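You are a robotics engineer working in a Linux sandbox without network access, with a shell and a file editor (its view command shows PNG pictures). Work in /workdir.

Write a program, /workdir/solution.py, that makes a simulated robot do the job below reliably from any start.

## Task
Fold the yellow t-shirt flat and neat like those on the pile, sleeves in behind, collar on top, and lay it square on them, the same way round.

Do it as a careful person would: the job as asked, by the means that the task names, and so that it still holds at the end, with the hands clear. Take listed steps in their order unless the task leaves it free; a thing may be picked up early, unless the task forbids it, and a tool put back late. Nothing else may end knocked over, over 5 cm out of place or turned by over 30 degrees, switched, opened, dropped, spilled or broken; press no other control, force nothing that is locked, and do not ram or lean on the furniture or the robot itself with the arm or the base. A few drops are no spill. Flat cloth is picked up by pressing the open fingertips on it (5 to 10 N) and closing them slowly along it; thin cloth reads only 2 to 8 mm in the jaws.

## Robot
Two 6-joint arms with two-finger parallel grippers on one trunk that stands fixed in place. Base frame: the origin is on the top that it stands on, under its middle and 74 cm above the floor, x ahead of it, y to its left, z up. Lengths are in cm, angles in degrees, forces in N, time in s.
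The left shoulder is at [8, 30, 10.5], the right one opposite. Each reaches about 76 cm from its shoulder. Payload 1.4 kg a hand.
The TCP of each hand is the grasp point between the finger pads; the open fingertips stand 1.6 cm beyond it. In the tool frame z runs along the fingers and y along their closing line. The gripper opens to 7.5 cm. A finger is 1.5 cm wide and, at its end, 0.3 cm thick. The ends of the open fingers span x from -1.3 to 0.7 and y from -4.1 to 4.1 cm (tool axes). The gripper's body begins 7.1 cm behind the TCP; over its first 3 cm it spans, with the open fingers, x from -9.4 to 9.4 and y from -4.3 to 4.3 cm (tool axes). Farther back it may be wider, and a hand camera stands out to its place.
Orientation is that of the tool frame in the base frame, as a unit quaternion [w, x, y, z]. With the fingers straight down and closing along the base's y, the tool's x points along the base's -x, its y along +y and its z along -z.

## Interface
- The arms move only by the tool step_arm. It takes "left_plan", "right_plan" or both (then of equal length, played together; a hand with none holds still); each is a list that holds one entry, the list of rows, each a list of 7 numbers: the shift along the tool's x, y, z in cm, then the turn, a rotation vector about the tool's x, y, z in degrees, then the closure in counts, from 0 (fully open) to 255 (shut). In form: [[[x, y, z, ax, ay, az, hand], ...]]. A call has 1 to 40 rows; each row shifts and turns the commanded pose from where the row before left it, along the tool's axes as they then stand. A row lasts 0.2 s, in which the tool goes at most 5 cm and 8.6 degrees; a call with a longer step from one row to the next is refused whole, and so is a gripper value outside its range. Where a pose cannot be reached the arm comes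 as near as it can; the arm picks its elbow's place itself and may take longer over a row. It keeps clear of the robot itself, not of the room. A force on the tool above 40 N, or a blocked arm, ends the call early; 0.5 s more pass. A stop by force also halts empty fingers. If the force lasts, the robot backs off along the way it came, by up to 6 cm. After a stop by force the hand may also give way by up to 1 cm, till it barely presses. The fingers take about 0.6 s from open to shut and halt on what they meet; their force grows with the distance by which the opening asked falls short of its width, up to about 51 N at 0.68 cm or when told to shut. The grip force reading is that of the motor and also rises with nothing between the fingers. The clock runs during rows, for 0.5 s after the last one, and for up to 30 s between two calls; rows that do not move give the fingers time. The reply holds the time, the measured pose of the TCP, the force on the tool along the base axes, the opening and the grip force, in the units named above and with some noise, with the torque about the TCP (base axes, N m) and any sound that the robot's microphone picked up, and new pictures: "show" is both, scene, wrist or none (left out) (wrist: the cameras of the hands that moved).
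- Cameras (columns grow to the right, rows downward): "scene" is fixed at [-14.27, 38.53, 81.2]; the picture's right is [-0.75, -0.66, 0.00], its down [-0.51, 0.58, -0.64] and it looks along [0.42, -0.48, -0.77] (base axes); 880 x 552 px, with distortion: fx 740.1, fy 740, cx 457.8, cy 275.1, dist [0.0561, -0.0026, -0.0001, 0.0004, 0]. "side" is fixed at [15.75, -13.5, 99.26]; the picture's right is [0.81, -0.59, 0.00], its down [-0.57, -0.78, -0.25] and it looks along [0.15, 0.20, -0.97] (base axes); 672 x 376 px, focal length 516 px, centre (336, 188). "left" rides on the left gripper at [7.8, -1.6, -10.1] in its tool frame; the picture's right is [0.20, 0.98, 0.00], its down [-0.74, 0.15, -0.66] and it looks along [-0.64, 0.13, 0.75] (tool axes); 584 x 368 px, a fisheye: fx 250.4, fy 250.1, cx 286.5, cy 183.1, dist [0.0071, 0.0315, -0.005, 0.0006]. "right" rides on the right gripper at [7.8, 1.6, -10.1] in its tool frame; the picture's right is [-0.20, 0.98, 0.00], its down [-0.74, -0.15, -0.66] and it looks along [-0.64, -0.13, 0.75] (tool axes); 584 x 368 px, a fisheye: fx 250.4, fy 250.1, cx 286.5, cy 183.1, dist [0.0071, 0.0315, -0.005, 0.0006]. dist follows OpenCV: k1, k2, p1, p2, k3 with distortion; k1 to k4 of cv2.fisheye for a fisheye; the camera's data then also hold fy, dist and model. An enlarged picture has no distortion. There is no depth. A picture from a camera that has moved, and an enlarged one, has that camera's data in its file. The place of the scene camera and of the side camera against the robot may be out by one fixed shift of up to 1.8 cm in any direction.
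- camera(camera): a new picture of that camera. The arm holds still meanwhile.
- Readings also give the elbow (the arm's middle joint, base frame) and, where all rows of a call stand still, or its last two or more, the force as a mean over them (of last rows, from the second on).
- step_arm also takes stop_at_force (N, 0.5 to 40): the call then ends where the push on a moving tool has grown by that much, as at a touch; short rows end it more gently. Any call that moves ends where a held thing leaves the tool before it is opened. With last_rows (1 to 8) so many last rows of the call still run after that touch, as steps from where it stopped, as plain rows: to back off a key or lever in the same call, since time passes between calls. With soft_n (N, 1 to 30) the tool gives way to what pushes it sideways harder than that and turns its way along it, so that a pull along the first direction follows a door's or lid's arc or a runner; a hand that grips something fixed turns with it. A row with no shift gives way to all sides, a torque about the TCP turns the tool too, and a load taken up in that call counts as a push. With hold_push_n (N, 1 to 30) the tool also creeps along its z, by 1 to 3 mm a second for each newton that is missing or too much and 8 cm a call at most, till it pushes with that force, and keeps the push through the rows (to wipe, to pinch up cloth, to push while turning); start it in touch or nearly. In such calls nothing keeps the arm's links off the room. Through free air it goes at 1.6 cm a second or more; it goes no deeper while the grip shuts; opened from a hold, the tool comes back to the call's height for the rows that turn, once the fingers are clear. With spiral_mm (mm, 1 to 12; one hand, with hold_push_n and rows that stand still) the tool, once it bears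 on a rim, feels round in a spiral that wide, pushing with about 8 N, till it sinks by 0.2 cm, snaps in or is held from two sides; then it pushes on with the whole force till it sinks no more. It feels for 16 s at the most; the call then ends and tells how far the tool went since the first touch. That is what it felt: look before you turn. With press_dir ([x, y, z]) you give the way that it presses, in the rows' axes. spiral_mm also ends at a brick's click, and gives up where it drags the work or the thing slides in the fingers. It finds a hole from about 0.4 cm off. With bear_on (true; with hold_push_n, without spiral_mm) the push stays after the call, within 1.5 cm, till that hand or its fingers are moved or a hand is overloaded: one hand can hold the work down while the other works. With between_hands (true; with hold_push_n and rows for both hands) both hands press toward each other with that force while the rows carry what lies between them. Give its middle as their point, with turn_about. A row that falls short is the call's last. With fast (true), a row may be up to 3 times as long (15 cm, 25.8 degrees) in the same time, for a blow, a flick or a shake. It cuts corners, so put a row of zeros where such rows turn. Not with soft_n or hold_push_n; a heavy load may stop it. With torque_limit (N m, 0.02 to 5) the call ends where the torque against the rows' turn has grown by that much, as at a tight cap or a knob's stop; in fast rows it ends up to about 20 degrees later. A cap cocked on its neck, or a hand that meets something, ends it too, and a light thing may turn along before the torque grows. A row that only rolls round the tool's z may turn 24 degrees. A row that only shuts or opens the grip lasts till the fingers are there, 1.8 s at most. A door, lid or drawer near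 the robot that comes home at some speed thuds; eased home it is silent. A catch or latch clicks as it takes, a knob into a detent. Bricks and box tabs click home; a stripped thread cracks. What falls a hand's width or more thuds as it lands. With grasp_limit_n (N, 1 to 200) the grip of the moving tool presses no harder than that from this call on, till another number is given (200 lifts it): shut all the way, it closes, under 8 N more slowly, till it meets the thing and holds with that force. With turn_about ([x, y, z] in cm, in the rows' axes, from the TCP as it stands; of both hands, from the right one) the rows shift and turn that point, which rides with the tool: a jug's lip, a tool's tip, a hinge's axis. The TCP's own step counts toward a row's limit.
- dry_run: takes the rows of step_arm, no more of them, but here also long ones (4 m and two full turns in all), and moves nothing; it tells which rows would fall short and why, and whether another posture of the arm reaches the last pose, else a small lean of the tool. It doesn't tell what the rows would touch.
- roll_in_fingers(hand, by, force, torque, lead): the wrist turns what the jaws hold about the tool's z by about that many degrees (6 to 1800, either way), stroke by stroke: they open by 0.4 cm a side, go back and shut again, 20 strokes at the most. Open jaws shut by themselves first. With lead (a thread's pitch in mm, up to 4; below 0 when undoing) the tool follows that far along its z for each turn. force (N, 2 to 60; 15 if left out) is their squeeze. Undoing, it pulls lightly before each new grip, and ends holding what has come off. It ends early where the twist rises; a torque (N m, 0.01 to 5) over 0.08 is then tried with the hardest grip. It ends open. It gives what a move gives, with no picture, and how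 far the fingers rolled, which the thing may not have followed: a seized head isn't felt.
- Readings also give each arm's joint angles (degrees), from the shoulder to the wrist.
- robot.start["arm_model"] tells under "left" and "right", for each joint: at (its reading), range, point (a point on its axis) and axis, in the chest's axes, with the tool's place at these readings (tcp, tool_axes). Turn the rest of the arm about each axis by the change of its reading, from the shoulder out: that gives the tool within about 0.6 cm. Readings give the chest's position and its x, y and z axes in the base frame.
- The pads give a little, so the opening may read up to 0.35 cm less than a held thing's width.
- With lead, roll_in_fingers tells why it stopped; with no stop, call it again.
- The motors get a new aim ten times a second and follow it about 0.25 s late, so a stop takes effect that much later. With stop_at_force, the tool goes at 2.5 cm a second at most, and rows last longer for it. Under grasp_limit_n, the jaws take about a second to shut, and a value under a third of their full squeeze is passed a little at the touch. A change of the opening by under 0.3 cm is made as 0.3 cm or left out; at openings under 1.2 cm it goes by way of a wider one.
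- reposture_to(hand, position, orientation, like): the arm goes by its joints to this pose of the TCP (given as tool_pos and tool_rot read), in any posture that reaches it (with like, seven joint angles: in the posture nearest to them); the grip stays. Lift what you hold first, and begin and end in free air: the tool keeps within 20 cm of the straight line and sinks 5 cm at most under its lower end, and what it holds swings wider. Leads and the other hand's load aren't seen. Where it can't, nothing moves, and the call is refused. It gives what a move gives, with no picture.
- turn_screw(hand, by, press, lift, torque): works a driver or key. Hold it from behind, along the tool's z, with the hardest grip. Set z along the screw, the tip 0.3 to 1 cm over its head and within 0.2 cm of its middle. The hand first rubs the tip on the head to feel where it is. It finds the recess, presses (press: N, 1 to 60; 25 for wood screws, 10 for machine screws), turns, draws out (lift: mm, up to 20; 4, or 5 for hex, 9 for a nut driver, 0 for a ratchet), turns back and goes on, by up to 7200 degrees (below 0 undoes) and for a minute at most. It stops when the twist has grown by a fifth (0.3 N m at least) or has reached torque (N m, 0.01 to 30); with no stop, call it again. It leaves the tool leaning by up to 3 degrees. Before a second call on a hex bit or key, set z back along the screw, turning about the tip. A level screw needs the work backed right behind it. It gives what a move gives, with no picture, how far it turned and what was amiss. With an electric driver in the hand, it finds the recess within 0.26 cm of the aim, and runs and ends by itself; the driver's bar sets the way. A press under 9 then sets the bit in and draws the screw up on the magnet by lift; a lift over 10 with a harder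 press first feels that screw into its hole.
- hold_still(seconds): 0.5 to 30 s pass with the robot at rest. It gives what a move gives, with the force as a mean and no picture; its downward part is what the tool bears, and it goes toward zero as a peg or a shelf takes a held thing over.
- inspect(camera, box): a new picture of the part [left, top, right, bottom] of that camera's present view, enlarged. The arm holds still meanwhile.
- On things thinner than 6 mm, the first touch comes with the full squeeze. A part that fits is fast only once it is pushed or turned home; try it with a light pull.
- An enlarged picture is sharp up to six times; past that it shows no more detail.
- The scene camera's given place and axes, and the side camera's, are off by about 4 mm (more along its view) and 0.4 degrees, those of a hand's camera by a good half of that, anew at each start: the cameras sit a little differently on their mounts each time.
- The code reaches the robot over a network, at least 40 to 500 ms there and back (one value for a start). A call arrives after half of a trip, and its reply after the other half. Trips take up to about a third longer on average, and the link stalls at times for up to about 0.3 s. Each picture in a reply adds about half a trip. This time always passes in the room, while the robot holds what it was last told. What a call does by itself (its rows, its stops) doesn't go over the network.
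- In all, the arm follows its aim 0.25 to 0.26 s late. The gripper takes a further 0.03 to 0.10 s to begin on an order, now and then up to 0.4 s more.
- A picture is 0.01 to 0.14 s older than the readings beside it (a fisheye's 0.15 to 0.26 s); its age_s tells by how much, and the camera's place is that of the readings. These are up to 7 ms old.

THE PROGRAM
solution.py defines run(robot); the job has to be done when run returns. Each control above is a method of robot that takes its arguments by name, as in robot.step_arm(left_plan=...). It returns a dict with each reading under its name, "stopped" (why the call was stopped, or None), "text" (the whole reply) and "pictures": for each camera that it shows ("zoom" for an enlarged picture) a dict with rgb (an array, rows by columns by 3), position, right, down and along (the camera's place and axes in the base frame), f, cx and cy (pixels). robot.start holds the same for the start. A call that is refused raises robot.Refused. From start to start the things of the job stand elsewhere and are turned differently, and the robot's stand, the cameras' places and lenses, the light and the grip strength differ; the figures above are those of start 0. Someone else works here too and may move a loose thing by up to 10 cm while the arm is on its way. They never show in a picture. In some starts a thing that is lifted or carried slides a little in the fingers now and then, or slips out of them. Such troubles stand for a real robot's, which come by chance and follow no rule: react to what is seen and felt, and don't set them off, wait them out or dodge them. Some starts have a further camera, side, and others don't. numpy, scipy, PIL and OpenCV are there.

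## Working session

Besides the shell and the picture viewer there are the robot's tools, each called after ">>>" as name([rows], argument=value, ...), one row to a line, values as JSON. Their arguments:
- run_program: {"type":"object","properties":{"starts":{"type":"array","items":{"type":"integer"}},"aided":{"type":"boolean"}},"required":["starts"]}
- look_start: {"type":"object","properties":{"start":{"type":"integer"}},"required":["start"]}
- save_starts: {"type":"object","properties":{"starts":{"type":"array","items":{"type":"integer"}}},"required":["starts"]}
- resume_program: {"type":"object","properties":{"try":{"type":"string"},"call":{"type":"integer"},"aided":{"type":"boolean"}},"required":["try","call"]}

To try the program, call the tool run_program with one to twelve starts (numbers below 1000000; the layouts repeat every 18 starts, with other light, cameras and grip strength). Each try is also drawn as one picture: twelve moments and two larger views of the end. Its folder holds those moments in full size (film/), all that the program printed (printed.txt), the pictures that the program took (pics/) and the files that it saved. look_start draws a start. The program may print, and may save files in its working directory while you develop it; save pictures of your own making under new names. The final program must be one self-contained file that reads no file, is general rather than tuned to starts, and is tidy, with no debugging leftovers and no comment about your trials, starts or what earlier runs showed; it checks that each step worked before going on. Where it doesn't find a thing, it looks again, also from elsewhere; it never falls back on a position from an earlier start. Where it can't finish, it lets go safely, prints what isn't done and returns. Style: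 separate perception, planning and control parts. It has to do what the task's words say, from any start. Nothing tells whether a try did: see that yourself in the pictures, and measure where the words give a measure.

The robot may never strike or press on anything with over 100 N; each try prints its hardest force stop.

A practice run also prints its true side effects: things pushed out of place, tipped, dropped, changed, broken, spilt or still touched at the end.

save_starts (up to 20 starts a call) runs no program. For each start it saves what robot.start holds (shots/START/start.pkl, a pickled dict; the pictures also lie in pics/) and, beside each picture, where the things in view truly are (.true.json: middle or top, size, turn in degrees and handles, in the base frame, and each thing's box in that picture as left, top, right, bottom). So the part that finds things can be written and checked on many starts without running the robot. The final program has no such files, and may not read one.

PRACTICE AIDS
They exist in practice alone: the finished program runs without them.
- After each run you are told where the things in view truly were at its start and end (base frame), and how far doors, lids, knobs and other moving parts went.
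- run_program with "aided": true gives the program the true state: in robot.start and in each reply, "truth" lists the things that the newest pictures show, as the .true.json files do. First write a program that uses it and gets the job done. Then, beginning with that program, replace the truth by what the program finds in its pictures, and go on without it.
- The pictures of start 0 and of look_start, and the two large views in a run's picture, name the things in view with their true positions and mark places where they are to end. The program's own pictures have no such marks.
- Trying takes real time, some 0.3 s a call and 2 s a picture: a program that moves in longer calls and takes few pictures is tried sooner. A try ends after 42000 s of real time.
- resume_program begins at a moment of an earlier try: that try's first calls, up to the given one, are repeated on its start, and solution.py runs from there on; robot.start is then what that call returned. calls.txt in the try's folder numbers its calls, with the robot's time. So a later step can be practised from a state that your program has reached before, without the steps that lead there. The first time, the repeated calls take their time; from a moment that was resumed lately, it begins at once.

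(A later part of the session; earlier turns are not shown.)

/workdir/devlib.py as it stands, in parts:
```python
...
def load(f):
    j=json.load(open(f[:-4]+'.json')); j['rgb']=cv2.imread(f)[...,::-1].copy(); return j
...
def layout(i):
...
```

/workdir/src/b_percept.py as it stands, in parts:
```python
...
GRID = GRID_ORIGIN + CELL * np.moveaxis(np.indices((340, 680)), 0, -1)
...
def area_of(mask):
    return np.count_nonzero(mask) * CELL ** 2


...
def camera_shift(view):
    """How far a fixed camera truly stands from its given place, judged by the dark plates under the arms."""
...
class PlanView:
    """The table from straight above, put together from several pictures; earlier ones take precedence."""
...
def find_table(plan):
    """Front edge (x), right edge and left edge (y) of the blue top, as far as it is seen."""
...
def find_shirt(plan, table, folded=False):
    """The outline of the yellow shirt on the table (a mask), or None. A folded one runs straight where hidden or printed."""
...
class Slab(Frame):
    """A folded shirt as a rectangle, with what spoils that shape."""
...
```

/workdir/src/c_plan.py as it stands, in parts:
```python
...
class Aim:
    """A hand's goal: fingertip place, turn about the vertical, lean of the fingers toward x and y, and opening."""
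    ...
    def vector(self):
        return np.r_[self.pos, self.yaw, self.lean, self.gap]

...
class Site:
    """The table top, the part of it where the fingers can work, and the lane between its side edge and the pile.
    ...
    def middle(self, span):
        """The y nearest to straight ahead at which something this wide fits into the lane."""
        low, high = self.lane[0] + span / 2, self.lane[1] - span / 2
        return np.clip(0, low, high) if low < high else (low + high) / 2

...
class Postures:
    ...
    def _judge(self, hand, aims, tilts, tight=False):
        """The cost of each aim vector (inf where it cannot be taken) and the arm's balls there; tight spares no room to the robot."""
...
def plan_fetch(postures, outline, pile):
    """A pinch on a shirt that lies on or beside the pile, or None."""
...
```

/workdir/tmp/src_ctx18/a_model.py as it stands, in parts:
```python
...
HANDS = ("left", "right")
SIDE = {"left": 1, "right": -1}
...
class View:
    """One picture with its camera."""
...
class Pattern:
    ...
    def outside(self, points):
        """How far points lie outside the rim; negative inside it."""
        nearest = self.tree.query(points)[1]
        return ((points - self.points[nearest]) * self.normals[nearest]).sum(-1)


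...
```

```bash
cd /workdir && cat > tmp/f1.py <<'E'
exec(open('devlib.py').read())
for L in range(18):
    pile,site,P=layout(L)
    class O: pass
    o=O(); o.mask=pile.outside(GRID)<0
    a=plan_fetch(P,o,pile)
    print(L,pile.middle(),round(pile.angle),a and [(h,x.pos,round(x.yaw)) for h,x in a.items()], site.front, site.reach)
E
python tmp/f1.py; grep -n "^site" runs/058_start413/log.txt; sed -n 1,254p src/a_model.py
```

```text
0 [24.  51.3] -3 [('left', array([30.2, 46.5,  4.7]), -3)] 50.5 62.5
1 [29.3 37.1] 7 [('left', array([27.2, 32.2,  4.7]), 7)] 49.5 61.5
2 [22.6 55.8] -11 [('left', array([28. , 50.2,  4.7]), -11)] 44.75 56.75
3 [25.7 53.1] 25 [('left', array([22. , 46.5,  4.7]), 25)] 44.5 56.5
4 [29.6 41.6] -29 [('left', array([33. , 34.8,  4.7]), -29)] 49.75 61.75
5 [18.  56.5] -8 [('left', array([23.8, 51.2,  4.7]), -8)] 45.0 57.0
6 [22.9 51.5] 21 [('left', array([19. , 45.2,  4.7]), 21)] 51.0 63.0
7 [14.  50.5] -25 [('left', array([18. , 44. ,  4.7]), -25)] 44.75 56.75
8 [29.6 50.5] 21 [('left', array([25.5, 44.2,  4.7]), 21)] 50.25 62.25
9 [  7.5 -55.1] -175 [('right', array([ 13.5, -50. ,   4.7]), -85)] 54.75 51.75
10 [24.9 44.8] 3 [('left', array([26.8, 40.2,  4.7]), 3)] 44.75 56.75
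11 [26.5 34.2] 1 [('left', array([25.2, 29.5,  4.7]), 91)] 44.75 56.75
12 [17.7 57.3] 9 [('left', array([21.2, 53.2,  4.7]), 9)] 45.5 57.5
13 [30.  35.5] 20 [('left', array([25.8, 29.2,  4.7]), 20)] 49.75 61.75
14 [21.2 49.9] 13 [('left', array([22.2, 45.5,  4.7]), 13)] 49.5 61.5
15 [24.2 48.2] 9 [('left', array([22. , 43.2,  4.7]), 9)] 44.75 56.75
16 [28.2 37.3] -5 [('left', array([33.2, 32.2,  4.7]), -5)] 49.5 61.5
17 [24.7 54.4] 22 [('left', array([20.5, 48. ,  4.7]), 22)] 44.75 56.75
31:site 44.75 (np.float64(-32.0), np.float64(32.0)) Slab(origin=array([12.5, 53. ]), angle=np.float64(21.334389498235122), length=22.9, width=18.9, taper=0.0, skew=0.0, overhang=0.0, fill=1.0, collar=0.0)
"""Spread out the yellow t-shirt, fold it like those on the pile and lay it on them.

Lengths are in cm and angles in degrees, in the robot's base frame. The file has four parts:
models (robot, cameras, shirt), perception, planning and control.
"""
import itertools
from copy import copy
from dataclasses import dataclass, replace
from functools import partial

import cv2
import numpy as np
from scipy import ndimage, optimize
from scipy.spatial import cKDTree
from scipy.spatial.transform import Rotation

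# ======================================================================================
# Models
# ======================================================================================

HANDS = ("left", "right")
SIDE = {"left": 1, "right": -1}
UP = np.array([0.0, 0.0, 1.0])
FINGERS_DOWN = np.diag([-1.0, 1.0, -1.0])
TIP_IN_TOOL = np.array([-0.3, 0.0, 1.6])
FULL_GAP = 7.5
SHUT_FINGERS = np.array([[x, side * y, z] for side in (1, -1) for x, y, z in
                         ((1.0, 0.6, 1.9), (-1.6, 0.6, 1.9), (1.8, 3.3, -4.5), (-5.0, 3.3, -4.5), (-6.0, 4.8, -7.5), (2.0, 4.8, -10.5))])

# Upright parts of the stand (x, y, height, radius), and the plates under the arms.
POSTS = np.array([[0, 0, 3, 5.8], [0, 0, 70, 2.5], [6, 30, 10, 6.0], [6, -30, 10, 6.0]])
POLE_LEAN = 0.16
PLATE_X, PLATE_Y = (2.4, 9.6), (20.0, 40.0)

# Balls (x, y, z, radius) that enclose the left hand's fingers, body and camera, in the tool frame.
FINGER_BALLS = 4
HAND_BALLS = np.array([[-0.3, 2.5, -0.5, 1.8], [-0.3, -2.5, -0.5, 1.8], [-2.5, 3, -5.2, 2.8], [-2.5, -3, -5.2, 2.8],
                       [-4.4, 2.8, -8.4, 3.6], [-4.4, -2.8, -8.4, 3.6], [-4.4, 0, -13, 3.4],
                       [2.5, -0.9, -11.6, 1.6], [8.8, -1.7, -11.4, 2.2]])


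def length(v):
    return np.linalg.norm(v, axis=-1)


def unit(v):
    return np.asarray(v, float) / np.maximum(length(v), 1e-9)[..., None]


def angle_of(v):
    return np.degrees(np.arctan2(v[..., 1], v[..., 0]))


def heading(angle):
    return np.stack([np.cos(np.radians(angle)), np.sin(np.radians(angle))], -1)


def wrapped(angle, period=360.0):
    return (angle + period / 2) % period - period / 2


def turned(points, angle):
    """Plane points turned about the origin."""
    points = np.asarray(points, float)
    return points[..., :1] * heading(angle) + points[..., 1:2] * heading(angle + 90)


def at_height(points, z):
    points = np.asarray(points, float)[..., :2]
    return np.concatenate([points, np.full_like(points[..., :1], z)], -1)


def grid_of(*axes):
    """All combinations of these values, one to a row."""
    return np.stack(np.meshgrid(*axes), -1).reshape(-1, len(axes))


def matrix_of(quaternion):
    return Rotation.from_quat(np.roll(quaternion, -1)).as_matrix()


def plate_gap(points):
    """How far points of the table plane lie from the plates under the arms; negative on them."""
    plate = np.array([PLATE_X, PLATE_Y])
    beyond = abs(np.stack([points[..., 0], abs(points[..., 1])], -1) - plate.mean(1)) - np.ptp(plate, axis=1) / 2
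    return length(np.maximum(beyond, 0)) + np.minimum(beyond.max(-1), 0)


def resampled(line, step):
    """Points at even steps along a polyline."""
    line = np.asarray(line, float)
    run = np.r_[0, np.cumsum(length(np.diff(line, axis=0)))]
    count = max(int(round(run[-1] / step)), 2)
    stops = (np.arange(count) + 0.5) * run[-1] / count
    return np.stack([np.interp(stops, run, column) for column in line.T], -1)


class Chain:
    """Closed-form kinematics and rough shape of one arm. Poses are given at the fingertips."""

    def __init__(self, hand, model, chest):
        live = [i for i, axis in enumerate(model["axis"]) if np.any(axis)]
        point, axis = np.array(model["point"])[live] + chest, unit(np.array(model["axis"])[live])
        tool = Rotation.from_matrix(np.array(model["tool_axes"]).T).as_matrix()
        tip = np.array(model["tcp"]) + chest + tool @ TIP_IN_TOOL
        wrist = point[5] + axis[5] * ((point[4] - point[5]) @ axis[5])
        self.range = np.array(model["range"])[live]
        self.foot = point[0, :2]
        self.shoulder = length((point[1] - point[0])[:2]), point[1, 2]
        self.links = length(np.diff([*point[1:4], wrist], axis=0))
        self.wrist_in_tool = tool.T @ (wrist - tip)
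        self.hand_balls = HAND_BALLS[:, :3] * [1, SIDE[hand], 1] - TIP_IN_TOOL
        self.radii = np.r_[HAND_BALLS[:, 3], 3.8, 4.0, 4.4, 3.8, 3.8, 4.4, 5.5, 3.8, 3.8, 3.8, 4.2]
        self.sign = np.sign([axis[0, 2], 1, 1, 1, np.cross(axis[4], tool[:, 2]) @ axis[3], -axis[5] @ tool[:, 2]])
        self.zero = np.array(model["at"])[live] - self._solve(tip, tool)[0]

    def _solve(self, tip, rot):
        """Joint angles and the places of the joints from wrist to shoulder; NaN where out of reach."""
        wrist = tip + rot @ self.wrist_in_tool
        flat = wrist[..., :2] - self.foot
        out = at_height(unit(flat), 0.0)
        along = rot[..., 2]
        pitch = np.arctan2((along * out).sum(-1), along[..., 2]) % (2 * np.pi)
        swing = np.arcsin(np.clip(along[..., 1] * out[..., 0] - along[..., 0] * out[..., 1], -1, 1))

        def ray(tilt):
            return out * np.sin(tilt)[..., None] + UP * np.cos(tilt)[..., None]

        hinge = ray(pitch + np.pi / 2)
        roll = np.arctan2((rot[..., 1] * hinge).sum(-1), (rot[..., 0] * hinge).sum(-1))
        a, b, c = self.links
        r = length(flat) - self.shoulder[0] - c * np.sin(pitch)
        z = wrist[..., 2] - self.shoulder[1] - c * np.cos(pitch)
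        with np.errstate(invalid="ignore"):
            elbow = np.arccos((r * r + z * z - a * a - b * b) / (2 * a * b))
        upper = np.arctan2(r, z) - np.arctan2(b * np.sin(elbow), a + b * np.cos(elbow))
        angles = np.stack([np.arctan2(flat[..., 1], flat[..., 0]), upper, elbow, pitch - upper - elbow, swing, roll], -1)
        shoulder = at_height(self.foot, self.shoulder[1]) + self.shoulder[0] * out
        places = wrist, wrist - 5.5 * hinge, wrist - c * ray(pitch), shoulder + a * ray(upper), shoulder
        return np.degrees(angles) * self.sign, places, ray(upper + elbow - np.pi / 2)

    def slack(self, tip, rot):
        """Degrees left to the nearest joint limit; negative where a pose is out of reach."""
        angles = self._solve(tip, rot)[0]
        room = np.minimum(angles + self.zero - self.range[:, 0], self.range[:, 1] - angles - self.zero).min(-1)
        return np.nan_to_num(np.minimum(room, (angles[..., 2] - 14) / 3), nan=-99.0)

    def balls(self, tip, rot, gap=FULL_GAP):
        """Centres of the balls that enclose hand and arm."""
        _, (wrist, motor, end, elbow, shoulder), crest = self._solve(tip, rot)
        links = (end, elbow + 5 * crest), (elbow, shoulder)
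        arm = [wrist, motor] + [a + share * (b - a) for a, b in links for share in (0, 0.25, 0.5, 0.75)] + [shoulder]
        inward = np.sign(self.hand_balls) * [0, 1, 0] * (np.arange(len(HAND_BALLS)) < FINGER_BALLS)[:, None]
        closed = np.minimum((FULL_GAP - np.asarray(gap)) / 2, 2.3)[..., None, None]
        hand = tip[..., None, :] + (self.hand_balls - closed * inward) @ np.swapaxes(rot, -1, -2)
        return np.concatenate([hand, np.stack(arm, -2)], -2)

    def clearance(self, balls):
        """Least gap of hand and forearm to the stand, and of the hand to its own upper arm."""
        hand, free = len(HAND_BALLS), len(self.radii) - 4
        offset = balls[..., :free, None, :] - POSTS[:, :3]
        offset[..., 2] = np.maximum(offset[..., 2], 0)
        stand = length(offset) - POSTS[:, 3] - self.radii[:free, None]
        own = length(balls[..., :hand, None, :] - balls[..., None, free:, :]) - self.radii[:hand, None] - self.radii[free:]
        return np.minimum(stand.min((-2, -1)), own.min((-2, -1)))

    def bearing(self, point):
        return angle_of(np.asarray(point, float)[..., :2] - self.foot)


class View:
    """One picture with its camera."""

    def __init__(self, picture, shift=0.0):
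        self.rgb = picture["rgb"]
        self.pos = np.array(picture["position"], float) + shift
        self.axes = np.array([picture["right"], picture["down"], picture["along"]], float)
        self.focal = np.array([picture["f"], picture.get("fy", picture["f"])], float)
        self.centre = np.array([picture["cx"], picture["cy"]], float)
        self.dist = np.array(picture.get("dist", np.zeros(5)), float)
        self.fisheye = picture.get("model") == "fisheye"
        self.clear = np.ones(self.rgb.shape[:2], np.float32)

    def block(self, corners):
        """Marks as hidden what lies behind the solid with these corners."""
        pixels = self.project(corners, np.pi / 2)
        cv2.fillConvexPoly(self.clear, cv2.convexHull(np.rint(pixels).astype(np.int32)), 0)

    def moved(self, pivot, rot, place):
        """The same picture, with its camera turned about a point and carried along with it to a new place."""
        view = copy(self)
        view.pos, view.axes = place + rot @ (self.pos - pivot), self.axes @ rot.T
        return view

    def corrected(self, change):
        """The same picture, with a rotation vector and a shift added to its camera's pose."""
        return self.moved(self.pos, Rotation.from_rotvec(change[:3], degrees=True).as_matrix(), self.pos + change[3:])

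    def project(self, points, widest=1.0):
        """Pixels of points in space; far outside the picture for points out of view."""
        d = (np.asarray(points, float) - self.pos) @ self.axes.T
        k = self.dist
        if self.fisheye:
            r = np.maximum(length(d[..., :2]), 1e-9)
            a = np.arctan2(r, d[..., 2])
            a2 = a * a
            xy = d[..., :2] * (a * (1 + a2 * (k[0] + a2 * (k[1] + a2 * (k[2] + a2 * k[3])))) / r)[..., None]
            ahead = a < widest
        else:
            x, y = np.moveaxis(d[..., :2] / np.maximum(d[..., 2:], 1), -1, 0)
            r2 = np.minimum(x * x + y * y, 4)
            s = 1 + r2 * (k[0] + r2 * (k[1] + r2 * k[4]))
            xy = np.stack([x * s + 2 * k[2] * x * y + k[3] * (r2 + 2 * x * x),
                           y * s + k[2] * (r2 + 2 * y * y) + 2 * k[3] * x * y], -1)
            ahead = d[..., 2] > 1
        return np.where(ahead[..., None], xy * self.focal + self.centre, -1e4)

    def on_plane(self, pixels, z):
        """Where the rays through these pixels meet the level plane at height z."""
        pixels = np.asarray(pixels, float)
        camera = np.array([[self.focal[0], 0, self.centre[0]], [0, self.focal[1], self.centre[1]], [0, 0, 1]])
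        undistort = cv2.fisheye.undistortPoints if self.fisheye else cv2.undistortPoints
        rays = at_height(undistort(pixels.reshape(-1, 1, 2), camera, self.dist).reshape(pixels.shape), 1.0) @ self.axes
        return (self.pos + rays * (z - self.pos[2]) / np.minimum(rays[..., 2:], -1e-3))[..., :2]


class Pattern:
    """The rim of a shirt: x runs from the collar down its length, y across from the middle."""

    def __init__(self, half, dip):
        """Takes the edges of one half, from the lower end up to the neck, and the depth of the neckline."""
        mirrored = [np.array(edge[::-1]) * [1, -1] for edge in half[::-1]]
        end = [mirrored[-1][-1], half[0][0]]
        neck = [NECK, (0.8 * dip, 2.8), (dip, 0.0), (0.8 * dip, -2.8), mirrored[0][0]]
        edges = [resampled(edge, 1.0) for edge in [end, *half, neck, *mirrored]]
        self.middle = np.array([half[0][0][0] / 2, 0.0])
        self.points = np.concatenate(edges)
        self.normals = np.concatenate([turned(unit(np.gradient(edge, axis=0)), -90) for edge in edges])
        self.edge = np.concatenate([np.full(len(edge), i) for i, edge in enumerate(edges)])
        self.corners = np.flatnonzero(self.edge != np.roll(self.edge, 1))
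        self.tree = cKDTree(self.points)

    def outside(self, points):
        """How far points lie outside the rim; negative inside it."""
        nearest = self.tree.query(points)[1]
        return ((points - self.points[nearest]) * self.normals[nearest]).sum(-1)


SHIRT_LENGTH, FOLDED_LENGTH, FOLDED_WIDTH = 43.2, 22.9, 18.9
PILE_HEIGHT, PILE_RIM_HEIGHT, PACKET_RIM_HEIGHT = 4.2, 2.8, 1.6
NECK, SLEEVE_TIP, CUFF_END, ARMPIT, HEM = (0.0, 5.1), (11.0, 25.1), (19.1, 19.7), (17.6, 16.2), (SHIRT_LENGTH, 16.2)
PRINT = np.array([17.0, 0.0])
OPEN = Pattern([[HEM, ARMPIT], [ARMPIT, CUFF_END], [CUFF_END, SLEEVE_TIP], [SLEEVE_TIP, (4.4, 13.5), (1.7, 6.9), NECK]], 1.2)
FOLDED = Pattern([[(FOLDED_LENGTH, FOLDED_WIDTH / 2), (1.8, FOLDED_WIDTH / 2)], [(1.8, FOLDED_WIDTH / 2), NECK]], 0.0)
```

```bash
cd /workdir && sed -n 1,437p src/b_percept.py
```

```text
# ======================================================================================
# Perception
# ======================================================================================

CELL = 0.25
GRID_ORIGIN = np.array([-20.0, -85.0])
GRID = GRID_ORIGIN + CELL * np.moveaxis(np.indices((340, 680)), 0, -1)
TABLE_TINT = 0.78, 1.21


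def sampled(image, pixels):
    pixels = np.asarray(pixels, np.float32)
    rows = pixels.reshape(-1, pixels.shape[-2], 2)
    return cv2.remap(image, rows[..., 0], rows[..., 1], cv2.INTER_LINEAR).reshape(pixels.shape[:-1] + image.shape[2:])


def on_grid(layer, points):
    """Values of a plan-view layer at points of the table plane."""
    cells = np.clip(np.rint((np.asarray(points)[..., :2] - GRID_ORIGIN) / CELL).astype(int), 0, np.array(layer.shape[:2]) - 1)
    return layer[cells[..., 0], cells[..., 1]]


def grown(mask, by):
    """The mask widened by so many cm, or narrowed if that is negative."""
    disc = cv2.getStructuringElement(cv2.MORPH_ELLIPSE, (2 * int(round(abs(by) / CELL)) + 1,) * 2)
    return (cv2.dilate if by > 0 else cv2.erode)(mask.astype(np.uint8), disc) > 0


def largest_patch(mask):
    labels, count = ndimage.label(mask)
    return labels == 1 + np.argmax(np.bincount(labels.ravel())[1:]) if count else mask


def hull_of(mask):
    corners = cv2.convexHull(cv2.findNonZero(mask.astype(np.uint8)))
    return cv2.fillConvexPoly(np.zeros(mask.shape, np.uint8), corners, 1) > 0


def depth_of(mask):
    """For each cell, how far it lies inside the mask."""
    return CELL * cv2.distanceTransform(mask.astype(np.uint8), cv2.DIST_L2, 5)


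def area_of(mask):
    return np.count_nonzero(mask) * CELL ** 2


def balanced(rgb):
    """The picture without its colour cast, judged by the blue table."""
    r, g, b = (rgb[::4, ::4].reshape(-1, 3).astype(np.float32) + 4).T
    table = (r > 0.64 * g) & (r < 0.95 * g) & (b > g) & (b < 1.5 * g) & (b > 1.2 * r) & (g > 45) & (b < 250)
    if table.sum() < 200:
        return rgb
    gain = [TABLE_TINT[0] / np.median(r[table] / g[table]), 1, TABLE_TINT[1] / np.median(b[table] / g[table])]
    return np.clip(rgb * np.float32(gain / np.max(gain)), 0, 255).astype(np.uint8)


class Colours:
    """Colour classes of a picture, from ratios that do not depend on its brightness."""

    def __init__(self, rgb):
        r, g, b = np.moveaxis(cv2.GaussianBlur(rgb.astype(np.float32), (0, 0), 0.7) + 4, -1, 0)
        self.value = np.maximum(np.maximum(r, g), b)
        self.yellow = (b < 0.58 * g) & (g > 0.62 * r) & (g < 1.06 * r) & (r > 35)
        self.warm = (b < 0.85 * g) & (g > 0.55 * r) & (g < 1.1 * r) & (r > 30)
        self.orange = (g < 0.58 * r) & (b < 0.5 * r) & (r > 60)
        self.teal = (r < 0.65 * g) & (b < 1.14 * g) & (b > 0.72 * g) & (g > 30)
        self.blue = (b > 1.08 * g) & (g > 1.08 * r) & (b > 1.27 * r) & (b > 35)
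        self.pale = (b > 0.78 * g) & (r > 0.85 * b) & (g > 0.8 * r)


def camera_shift(view):
    """How far a fixed camera truly stands from its given place, judged by the dark plates under the arms."""
    points, normals = [], []
    for side in (1, -1):
        for x in np.arange(PLATE_X[0] + 0.6, PLATE_X[1] - 0.5, 0.4):
            points += [(x, side * PLATE_Y[0]), (x, side * PLATE_Y[1])]
            normals += [(0, -side), (0, side)]
        for y in np.r_[PLATE_Y[0] + np.arange(0.6, 7, 0.6), PLATE_Y[1] - np.arange(0.6, 7, 0.6)]:
            points += [(PLATE_X[0], side * y), (PLATE_X[1], side * y)]
            normals += [(-1, 0), (1, 0)]
    points, normals = at_height(points, 0.2), at_height(normals, 0.0)
    rgb = view.rgb.astype(np.float32)
    blue = cv2.GaussianBlur(np.maximum(rgb[..., 2] - rgb[..., 0], 0), (0, 0), 0.7)
    dark = cv2.GaussianBlur((rgb.max(-1) < 110).astype(np.float32), (0, 0), 0.7)
    best = np.zeros(3)
    for span, step, gap in ((3.0, 0.5, 0.5), (0.6, 0.15, 0.25)):
        axis = np.arange(-span, span + 1e-6, step)
        shifts = best + grid_of(axis, axis, axis)
        inner = view.project(points - gap * normals - shifts[:, None])
        outer = view.project(points + gap * normals - shifts[:, None])
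        score = (np.maximum(sampled(blue, outer) - sampled(blue, inner), 0) * sampled(dark, inner)).sum(1)
        best = shifts[np.argmax(score / max(score.max(), 1) - 0.004 * (shifts ** 2).sum(1))]
    return best


def unblocked(view, balls):
    """Picture mask that is 1 where none of the balls (x, y, z, radius) or the stand is in the way."""
    mask = view.clear.copy()
    stand = [(x - POLE_LEAN * z, y, z, 0.8 * radius) for x, y, top, radius in POSTS for z in np.arange(0, top + 1, 2.0)]
    for *centre, radius in [*balls, *stand]:
        depth = (centre - view.pos) @ view.axes[2]
        if depth > 1:
            pixel = view.project(centre)
            cv2.circle(mask, (int(pixel[0]), int(pixel[1])), int((radius + 0.7) * view.focal[0] / depth), 0, -1)
    return mask


class PlanView:
    """The table from straight above, put together from several pictures; earlier ones take precedence."""

    def __init__(self, views, balls, z=0.4):
        self.rgb = np.zeros(GRID.shape[:2] + (3,), np.uint8)
        self.seen = np.zeros(GRID.shape[:2], bool)
        self.z = z
        for view in views:
            self.add(view, balls)

    def add(self, view, balls):
        pixels = view.project(at_height(GRID, self.z))
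        new = (sampled(unblocked(view, balls), pixels) > 0.99) & ~self.seen
        self.rgb[new] = sampled(balanced(view.rgb), pixels)[new]
        self.seen |= new


def find_table(plan):
    """Front edge (x), right edge and left edge (y) of the blue top, as far as it is seen."""
    top = grown(grown(Colours(plan.rgb).blue & plan.seen, -1.5), 1.5)
    top &= largest_patch(grown(top, 12))
    edges = []
    for axis, way in ((0, 1), (1, -1), (1, 1)):
        ends = np.where(top, way * GRID[..., axis], -np.inf).max(axis)
        edges.append(way * np.sort(ends)[-int(8 / CELL)])
    return edges


@dataclass
class Outline:
    """The shirt from above: its region, its rim (anticlockwise, in steps of RIM_STEP, at height z) and its print."""
    mask: np.ndarray
    rim: np.ndarray
    normals: np.ndarray
    sure: np.ndarray
    printed: np.ndarray
    z: float

    def corners(self, reach=3.0):
        """Indices of the rim's outward corners, with the angle and the inward direction along the whole rim."""
        count = int(reach / RIM_STEP)
        back, ahead = np.roll(self.rim, count, 0) - self.rim, np.roll(self.rim, -count, 0) - self.rim
        angle = (angle_of(back) - angle_of(ahead)) % 360
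        sharpest = angle == ndimage.minimum_filter1d(angle, 2 * count - 1, mode="wrap")
        return np.flatnonzero(sharpest & (angle < 155) & self.sure), angle, heading(angle_of(ahead) + angle / 2)


RIM_STEP = 0.5


def outline_of(mask, seen, ink, z):
    contour = max(cv2.findContours(mask.astype(np.uint8), cv2.RETR_EXTERNAL, cv2.CHAIN_APPROX_NONE)[0], key=len)
    rim = ndimage.gaussian_filter1d(GRID_ORIGIN + CELL * contour[:, 0, ::-1], 1.2, axis=0, mode="wrap")
    rim = resampled(np.r_[rim, rim[:1]], RIM_STEP)
    normals = turned(unit(np.roll(rim, -2, 0) - np.roll(rim, 2, 0)), -90)
    return Outline(mask, rim, normals, on_grid(grown(seen, -0.75), rim), ink & grown(mask, -1.0), z)


def find_shirt(plan, table, folded=False):
    """The outline of the yellow shirt on the table (a mask), or None. A folded one runs straight where hidden or printed."""
    colours = Colours(plan.rgb)
    core = grown(grown(colours.yellow & plan.seen & table, -0.25), 0.25)
    core &= largest_patch(grown(core, 1.5))
    if area_of(core) < 60:
        return None
    core = ndimage.binary_propagation(core, mask=colours.yellow & plan.seen & grown(table, 4))
    filled = ndimage.binary_fill_holes(core | (grown(core, 0.25) & colours.warm & table))
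    bright = colours.value > 0.75 * np.median(colours.value[core])
    ink = (colours.pale & bright | colours.orange) & plan.seen & (hull_of(filled) if folded else grown(grown(filled, 4), -4))
    ink = grown(grown(ink, -0.25), 0.25) & grown(table, -0.5)
    mask = largest_patch(ndimage.binary_fill_holes(grown(grown(filled | ink, 0.25), -0.25)))
    if folded:
        mask = ndimage.binary_fill_holes(mask | hull_of(mask) & (~plan.seen | grown(ink & colours.pale, 5)))
    return outline_of(mask, plan.seen, ink | colours.blue, plan.z)


@dataclass
class Frame:
    """A shirt's own axes on the table: from the middle of its collar end, x runs down its length."""
    origin: np.ndarray
    angle: float

    def place(self, points):
        return self.origin + turned(points, self.angle)

    def local(self, points):
        return turned(np.asarray(points)[..., :2] - self.origin, -self.angle)


@dataclass
class Match(Frame):
    """A placing of the flat pattern on an outline; fit tells for each pattern point how well it lies on the rim."""
    fit: np.ndarray
    score: float


def likely_placings(pattern, rim, normals, count=70):
    """Origins and angles of the pattern that many pairs of like-turned rim and pattern points vote for."""
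    turn = angle_of(normals)[:, None] - angle_of(pattern.normals)
    corner = rim.min(0) - 35
    size = (rim.max(0) + 36 - corner).astype(int)
    found = []
    for angle in range(0, 360, 4):
        i, j = np.nonzero(np.abs(wrapped(turn - angle)) < 12)
        cells = np.rint(rim[i] - turned(pattern.points[j] - pattern.middle, angle) - corner).astype(int)
        weight = 1 / np.sqrt(np.bincount(pattern.edge))[pattern.edge[j]]
        votes = np.bincount(cells[:, 0] * size[1] + cells[:, 1], weight, size.prod()).reshape(size)
        votes = cv2.GaussianBlur(votes.astype(np.float32), (0, 0), 0.8)
        peaks = np.argwhere((votes == cv2.dilate(votes, np.ones((5, 5)))) & (votes > 0.75 * votes.max()))
        found += [(votes[tuple(p)], *(corner + p - turned(pattern.middle, angle)), angle) for p in peaks]
    found = np.array(sorted(found, reverse=True)[:count])
    return found[:, 1:3], found[:, 3]


def settle(points, normals, outline, origins, angles, tolerance=0.7):
    """Shifts and turns each placing of a shape till it lies best on the rim. Returns origins, angles and the fit of each point."""
    rim = outline.rim[outline.sure]
    tree = cKDTree(np.c_[rim, 3 * outline.normals[outline.sure]])
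    for slack in np.maximum([1.5, 1.2, 0.9, 0, 0, 0], tolerance):
        arms, facing = turned(points, angles[:, None]), turned(normals, angles[:, None])
        gap, nearest = tree.query(np.concatenate([origins[:, None] + arms, 3 * facing], -1), distance_upper_bound=3)
        fit = np.exp(-0.5 * (gap / slack) ** 2)
        miss = ((rim[nearest % len(rim)] - origins[:, None] - arms) * facing).sum(-1)
        slope = np.concatenate([facing, (turned(arms, 90) * facing).sum(-1, keepdims=True)], -1)
        step = np.linalg.solve(np.einsum("kn,kni,knj->kij", fit, slope, slope) + np.diag([1, 1, 100]),
                               np.einsum("kn,kni->ki", fit * miss, slope)[..., None])[..., 0]
        origins, angles = origins + step[:, :2], angles + np.degrees(step[:, 2])
    return origins, angles, np.minimum(1.25 * fit, 1)


def match_pattern(pattern, outline, print_bonus=3.0):
    """The distinct ways in which part of the pattern fits the outline, best first."""
    placings = likely_placings(pattern, outline.rim[outline.sure], outline.normals[outline.sure])
    cloth, ink = GRID[::6, ::6][outline.mask[::6, ::6]], GRID[outline.printed]
    matches = []
    for origin, angle, row in zip(*settle(pattern.points, pattern.normals, outline, *placings)):
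        match = Match(origin, angle, row, 0.0)
        edges = (np.sqrt(np.bincount(pattern.edge, row) + 1) - 1).sum()
        corners = (row[pattern.corners - 2] * row[pattern.corners + 1]).sum()
        match.score = 2 * edges + 2 * corners + 8 * (pattern.outside(match.local(cloth)) < 0.5).mean()
        if len(ink) > 50 and length(match.local(ink.mean(0)) - PRINT) < 5:
            match.score += print_bonus
        matches.append(match)
    distinct = []
    for match in sorted(matches, key=lambda m: -m.score):
        if all(abs(wrapped(match.angle - m.angle)) > 15 or length(match.origin - m.origin) > 6 for m in distinct):
            distinct.append(match)
    return distinct


def recognise(outline):
    """The match of the open pattern, if one is clearly the best; else None."""
    best, *others = match_pattern(OPEN, outline)
    return best if best.score > max([25.5] + [match.score for match in others]) + 2.5 else None


def follow(frame, before, part, after, shift):
    """The frame of a part of the rim (a mask of its points) that should have moved by about this shift; None if it lies elsewhere."""
    origins, angles, fit = settle(frame.local(before.rim[part]), turned(before.normals[part], -frame.angle), after,
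                                  frame.origin + np.outer([1.0, 0.5, 0.0], shift), np.full(3, frame.angle))
    best = np.argmax(fit.sum(1) - np.arange(3))
    return Frame(origins[best], angles[best]) if fit[best].sum() * RIM_STEP > 10 else None


def print_area(outline, frame):
    """How much of the print shows, where it belongs."""
    return area_of(outline.printed & (length(frame.local(GRID) - PRINT) < 9))


def local_shift(outline, frame, part, reach):
    """How far a part of the pattern (a mask of its points) has to be shifted, in the frame's axes, to lie on the rim."""
    axis = np.arange(-reach, reach + 0.01, 0.2)
    shifts = grid_of(axis, axis)
    tree = cKDTree(np.c_[frame.local(outline.rim), turned(outline.normals, -frame.angle)])
    gaps = tree.query(np.c_[OPEN.points, OPEN.normals][part] + np.c_[shifts, 0 * shifts][:, None])[0]
    return shifts[np.argmin(np.minimum(gaps, 1.2).mean(1) + 0.01 * length(shifts))]


@dataclass
class Slab(Frame):
    """A folded shirt as a rectangle, with what spoils that shape."""
    length: float = FOLDED_LENGTH
    width: float = FOLDED_WIDTH
    taper: float = 0.0
    skew: float = 0.0
    overhang: float = 0.0
    fill: float = 1.0
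    collar: float = 0.0

    def middle(self):
        return self.place([self.length / 2, 0])

    def moved(self, middle, angle):
        return replace(self, origin=middle - self.length / 2 * heading(angle), angle=angle)

    def rim(self):
        """The points of the folded pattern, scaled to its size."""
        return FOLDED.points * [self.length / FOLDED_LENGTH, self.width / FOLDED_WIDTH]

    def distance(self, other):
        """About how far the corners of another slab lie from where they would if it lay square on this one."""
        return length(other.middle() - self.middle()) + 0.2 * abs(wrapped(other.angle - self.angle))

    def edge_errors(self, rim):
        """How far a rim's least and greatest x and y, in this slab's frame, lie from its own edges."""
        local = self.local(rim)
        return np.r_[local.min(0), local.max(0)] - [0, -self.width / 2, self.length, self.width / 2]

    def flaw(self, wanted_length, wanted_width, fold_shift):
        """Its worst fault, as a multiple of what is allowed."""
        faults = [self.length - wanted_length, self.width - wanted_width, self.taper, self.skew, self.overhang, 1 - self.fill,
                  self.collar + fold_shift]
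        return (np.abs(faults) / [1.8, 2.0, 2.8, 2.8, 1.5, 0.11, 2.2]).max()

    def outside(self, points):
        """How far points lie outside the rectangle; negative inside it."""
        size = np.array([self.length, self.width])
        return (abs(self.local(points) - [self.length / 2, 0]) - size / 2).max(-1)


def median_line(x, y):
    """Slope and offset of a line through points, unmoved by a few strays."""
    i, j = np.nonzero(x[:, None] - x > 3)
    slope = np.median((y[i] - y[j]) / (x[i] - x[j])) if len(i) else 0.0
    return slope, np.median(y - slope * x)


def folded_edge(outline, frame, side):
    """How far a shirt's folded side lies from its middle line at the collar and at the hem, and by how much it bulges."""
    (x, y), facing = (frame.local(outline.rim) * [1, side]).T, side * turned(outline.normals, -frame.angle)[:, 1]
    slope, offset = median_line(x[facing > 0.8], y[facing > 0.8])
    return offset + slope * np.array([0, SHIRT_LENGTH]), (y - slope * x - offset).max()


def fit_slab(outline, angle):
    """The rectangle of a folded shirt whose length runs from the collar roughly in this direction."""
    frame = Frame(GRID[outline.mask].mean(0), angle)
    for _ in range(3):
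        (x, y), facing = frame.local(outline.rim).T, turned(outline.normals, -frame.angle)
        sides = [(side * facing[:, 1] > 0.8) & (side * y > 0) for side in (1, -1)]
        (left_slope, left), (right_slope, right) = (median_line(x[side], y[side]) for side in sides)
        frame = Frame(frame.place([0, (left + right) / 2]), frame.angle + np.degrees((left_slope + right_slope) / 2))
    end = (facing[:, 0] > 0.8) & (x > 0)
    skew, far = median_line(y[end], x[end])
    near = np.sort(x)[2]
    slab = Slab(frame.place([near, 0]), frame.angle, far - near, left - right)
    slab.taper, slab.skew = (left_slope - right_slope) * slab.length, skew * slab.width
    slab.overhang = slab.outside(outline.rim).max()
    slab.fill = outline.mask[slab.outside(GRID) < 0].mean()
    slab.collar = local_shift(outline, slab, length(OPEN.points) < 7.5, 4.6)[1]
    return slab


def find_creases(plan, outline, slab):
    """Mask of the narrow shadows that ridges cast on the plain cloth of a folded shirt, away from its collar and its edges."""
    colours = Colours(plan.rgb)
    plain = grown(outline.mask & colours.yellow & plan.seen, -0.75) & (length((slab.local(GRID) - [0.5, slab.collar]) * [1, 1.1]) > 8.0)

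    def brightness(reach):
        total, weight = (cv2.GaussianBlur(np.float32(layer), (0, 0), reach / CELL) for layer in (plain * np.log(colours.value), plain))
        return total / (weight + 1e-6)

    return plain & (slab.outside(GRID) < -2.25) & (brightness(1.5) - brightness(0.45) > 0.06)


def uncovered(plan, outline):
    """How far the top of the pile shows beyond the shirt that lies on it."""
    beyond = depth_of(~outline.mask)
    return beyond[grown(Colours(plan.rgb).teal & plan.seen & (beyond < 6), -0.5)].max(initial=0.0)


def relocate(slab, outline):
    """The slab, moved onto an outline that shows part of it; None if there is no such outline near it."""
    if outline is None or outline.sure.sum() < 20:
        return None
    tries = grid_of(*2 * [np.arange(-6, 7, 3)], np.arange(-20, 21, 10))
    middles, angles, fit = settle(slab.rim() - [slab.length / 2, 0], FOLDED.normals, outline,
                                  slab.middle() + tries[:, :2], slab.angle + tries[:, 2], 1.5)
    best = np.argmax(fit.sum(1))
    log("NOTE relocate", fit[best].mean().round(2), (fit[best].sum() / outline.sure.sum() / RIM_STEP).round(2))  # dev
    return slab.moved(middles[best], angles[best]) if fit[best].sum() > max(22, 0.55 * outline.sure.sum() * RIM_STEP) else None


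def pile_outline(plan):
    """The outline of the teal shirt on top of the pile, or None."""
    colours = Colours(plan.rgb)
    teal = grown(grown(colours.teal & plan.seen, -0.25), 0.25)
    teal &= largest_patch(grown(grown(teal, -0.5), 3))
    if area_of(teal) < 40:
        return None
    ink = colours.pale & (colours.value > 1.1 * np.median(colours.value[teal])) | colours.orange
    outline = outline_of(hull_of(teal), plan.seen & ~colours.yellow & grown(teal, 3), ink, plan.z)
    return outline if outline.sure.sum() > 20 else None


def find_pile(plan, angle=None):
    """The match of the folded pattern that agrees best with the pile's rim and print, and roughly with this angle; or None."""
    outline = pile_outline(plan)
    matches = match_pattern(FOLDED, outline, 12.0) if outline else []
    return next((match for match in matches if angle is None or abs(wrapped(match.angle - angle)) < 40), None)


def camera_error(view, pile):
    """The correction of a hand camera's pose with which the pile appears in its true shape and at its known place."""
    outline = pile_outline(PlanView([view], [], PILE_RIM_HEIGHT))
    pixels = view.project(at_height(outline.rim[outline.sure], outline.z))

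    def misfit(change):
        return np.r_[FOLDED.outside(pile.local(view.corrected(change).on_plane(pixels, outline.z))), 0.08 * change]

    def slopes(change):
        return np.array([misfit(change + step) - misfit(change - step) for step in np.eye(6) / 4]).T * 2

    return optimize.least_squares(misfit, np.zeros(6), slopes, loss="soft_l1", f_scale=0.5, max_nfev=20).x


def pile_slide(plan, pile, side):
    """How far the top of the pile has slid toward this side, judged by as much of that edge as shows."""
    x, y = np.moveaxis(pile.local(GRID) * [1, side] - [pile.length / 2, pile.width / 2], -1, 0)
    teal = grown(grown(Colours(plan.rgb).teal & plan.seen, -0.25), 0.25) & (abs(x) < 7.5) & (abs(y) < 5)
    return np.clip(np.sort(y[teal])[-20] + 0.9, 0, 3) if area_of(teal) > 4 else 0.0


def moved_pile(plan, pile):
    """Where the pile now stands if it shows well outside its known place; else None."""
    beside = pile.outside(GRID)
    stray = grown(Colours(plan.rgb).teal & plan.seen & (beside > 1.5) & (beside < 14), -0.5)
    return find_pile(plan, pile.angle) if area_of(stray) > 12 else None
```

```bash
cd /workdir && sed -n 1,32p runs/058_start413/log.txt | cut -c1-200; cat > tmp/f2.py <<'E'
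exec(open('devlib.py').read())
pile,site,P=layout(17)
print(json.load(open('tmp/edges17.json')))
d=np.load('runs/058_start413/s25.npz')
plan=PlanView([],[],5.8); plan.rgb=d['rgb']; plan.seen=d['seen']
pile=Slab(np.array([12.5,53.]),21.33)
o=find_shirt(plan,pile.outside(GRID)<16,folded=True)
print(area_of(o.mask))
print(plan_fetch(P,o,pile))
E
python tmp/f2.py; grep -c STEP runs/058_start413/log.txt
```

```text
      truth pile [24.7, 54.4, 3.1] 112.0
      truth [[17.3, 7.8, 2.4], [16.8, 8.6, 0.1], [14.1, 3.0, 0.1], [15.8, 17.3, 0.1]] neck [9.9, 9.4, 0.5] open 0.18 top 10.9
      picture 1 left t=None
      picture 2 right t=None
      picture 3 side t=None
      picture 4 scene t=None
NOTE resting [array([31.2, 42.3, 14. ]), array([ 31.2, -42.3,  14. ])]
STEP survey 0.0
t=4.6 rows 2 sim 4.6 real 1 
    left aim [ 31.2  42.3  14.  -10.    0.    0.    4.5] err [0.9 0.3 0.4] w 4.48 F [1.4, 1.7, 1.5]
    right aim [ 31.2 -42.3  14.   10.    0.    0.    4.5] err [ 0.4 -0.2  0.5] w 4.52 F [1.4, -0.4, 2.3]
      picture 5 side t=None
      picture 6 scene t=None
      picture 7 side t=None
      picture 8 scene t=None
      picture 9 left t=None
      picture 10 right t=None
t=12.8 rows 12 sim 8.2 real 3 
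    left aim [ 24.2  65.   33.2 158.8  30.   30.    0. ] err [-0.2  0.4 -0.5] w 0.0 F [0.3, 3.2, 2.9]
      picture 11 left t=None
== s01 pile 54 0.77 [-1.   4.9] 2.8 []
t=15.9 rows 6 sim 3.1 real 2 
    left aim [ 23.7  54.9   9.2 114.8   4.2  -9.1   0. ] err [ 0.3 -0.5 -0. ] w 0.0 F [0.0, -0.3, 1.2]
      picture 12 left t=None
NOTE relocate 0.46 0.93
== s02 pile [-0.4  3.1] -0.7 []
NOTE correction [-1.4 -7.4 -3.5 -4.5 -0.4  2.2]
t=19.4 rows 8 sim 3.5 real 2 
    left aim [ 31.2  42.3  14.  -10.    0.    0.    4.5] err [ 0.7 -0.3 -0.4] w 4.5 F [2.4, 1.2, 1.8]
    right aim [ 31.2 -42.3  14.   10.    0.    0.    4.5] err [ 0.2 -0.4  0.3] w 4.52 F [2.1, -1.3, 1.8]
site 44.75 (np.float64(-32.0), np.float64(32.0)) Slab(origin=array([12.5, 53. ]), angle=np.float64(21.334389498235122), length=22.9, width=18.9, taper=0.0, skew=0.0, overhang=0.0, fill=1.0, collar=0.0
STEP open_up 19.4
[44.75, -31.5, 79.75]
416.1875
{'left': Aim(pos=array([19. , 52.8,  4.7]), yaw=np.float64(21.32999999999999), lean=(0.0, 0.0), gap=6.0)}
20
```

```bash
cd /workdir && ls runs/058_start413/pics | head -20; cat > tmp/f3.py <<'E'
exec(open('devlib.py').read())
for d in sorted(glob.glob('runs/05[5-8]_start*')):
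    fs=sorted(glob.glob(d+'/pics/*.png'))+sorted(glob.glob(d+'/pics/*.jpg'))
    names=[os.path.basename(f) for f in fs]
    print(d,names[:12]); break
E
python tmp/f3.py
```

```text
000_left.json
000_left.png
000_right.json
000_right.png
000_scene.json
000_scene.png
000_side.json
000_side.png
001_left.json
001_left.png
002_right.json
002_right.png
003_side.json
003_side.png
004_scene.json
004_scene.png
006_side.json
006_side.png
007_scene.json
007_scene.png
runs/055_start369 ['158_right.png', '160_right.png', '163_right.png', '165_right.png', '167_right.png', '168_right.png']
```

```bash
cd /workdir && cat > tmp/f3.py <<'E'
exec(open('devlib.py').read())
ims=[]
for d in sorted(glob.glob('runs/05[78]_start*')):
    n=int(d.split('start')[1]); L=n%18
    pile,site,P=layout(L)
    try: vs=[load(d+'/pics/006_side.png'),load(d+'/pics/007_scene.png')]
    except Exception as e: print(d,'none'); continue
    views=[View(v,camera_shift(View(v))) for v in vs]
    rest={h:Aim(np.array([31.2,SIDE[h]*42.3,14]),-10.*SIDE[h]) for h in HANDS}
    balls=np.concatenate([np.c_[P._judge(h,rest[h].vector()[None],np.zeros(1))[1][0],P.chains[h].radii] for h in HANDS])
    plan=PlanView(views,balls,0.0)
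    e=find_table(plan); s=Site(e,pile)
    print(n,L,np.round(e,1),pile.middle(),round((s.table&(pile.outside(GRID)<0)).sum()/(pile.outside(GRID)<0).sum(),2))
    if n==413: cv2.imwrite('tmp/a.jpg',plan.rgb[::-1,::-1,::-1])
E
python tmp/f3.py
```

```text
400 4 [ 49.8 -85.   57.2] [29.6 41.6] 1.0
401 5 [ 44.8 -39.5  80. ] [18.  56.5] 1.0
402 6 [ 49.8 -34.5  49. ] [22.9 51.5] 0.35
403 7 [ 45.  -40.2  80. ] [14.  50.5] 1.0
404 8 [ 50.  -44.5  74.5] [29.6 50.5] 1.0
405 9 [ 54.8 -59.2  39.5] [  7.5 -55.1] 0.71
406 10 [ 44.8 -50.5  70. ] [24.9 44.8] 1.0
407 11 [ 44.5 -85.   69.8] [26.5 34.2] 1.0
408 12 [ 44.8 -39.5  66. ] [17.7 57.3] 0.95
409 13 [ 49.8 -44.2  74.8] [30.  35.5] 1.0
410 14 [ 49.8 -34.5  84.8] [21.2 49.9] 1.0
411 15 [ 44.8 -39.8  79.5] [24.2 48.2] 1.0
405 9 [ 54.8 -59.2  39.5] [  7.5 -55.1] 0.71
406 10 [ 44.8 -50.8  70.2] [24.9 44.8] 1.0
412 16 [ 49.5 -44.2  75. ] [28.2 37.3] 1.0
413 17 [ 44.5 -39.5  41. ] [24.7 54.4] 0.0
414 0 [ 50.8 -34.8  84.8] [24.  51.3] 1.0
415 1 [ 50.  -45.   75.2] [29.3 37.1] 1.0
416 2 [ 44.5 -39.8  80. ] [22.6 55.8] 1.0
417 3 [ 45.2 -39.8  80. ] [25.7 53.1] 1.0
421 7 [ 44.8 -39.5  79.8] [14.  50.5] 1.0
422 8 [ 50.  -44.5  74.8] [29.6 50.5] 1.0
425 11 [ 44.5 -50.   29.8] [26.5 34.2] 0.26
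427 13 [ 50.  -44.5  74.8] [30.  35.5] 1.0
```

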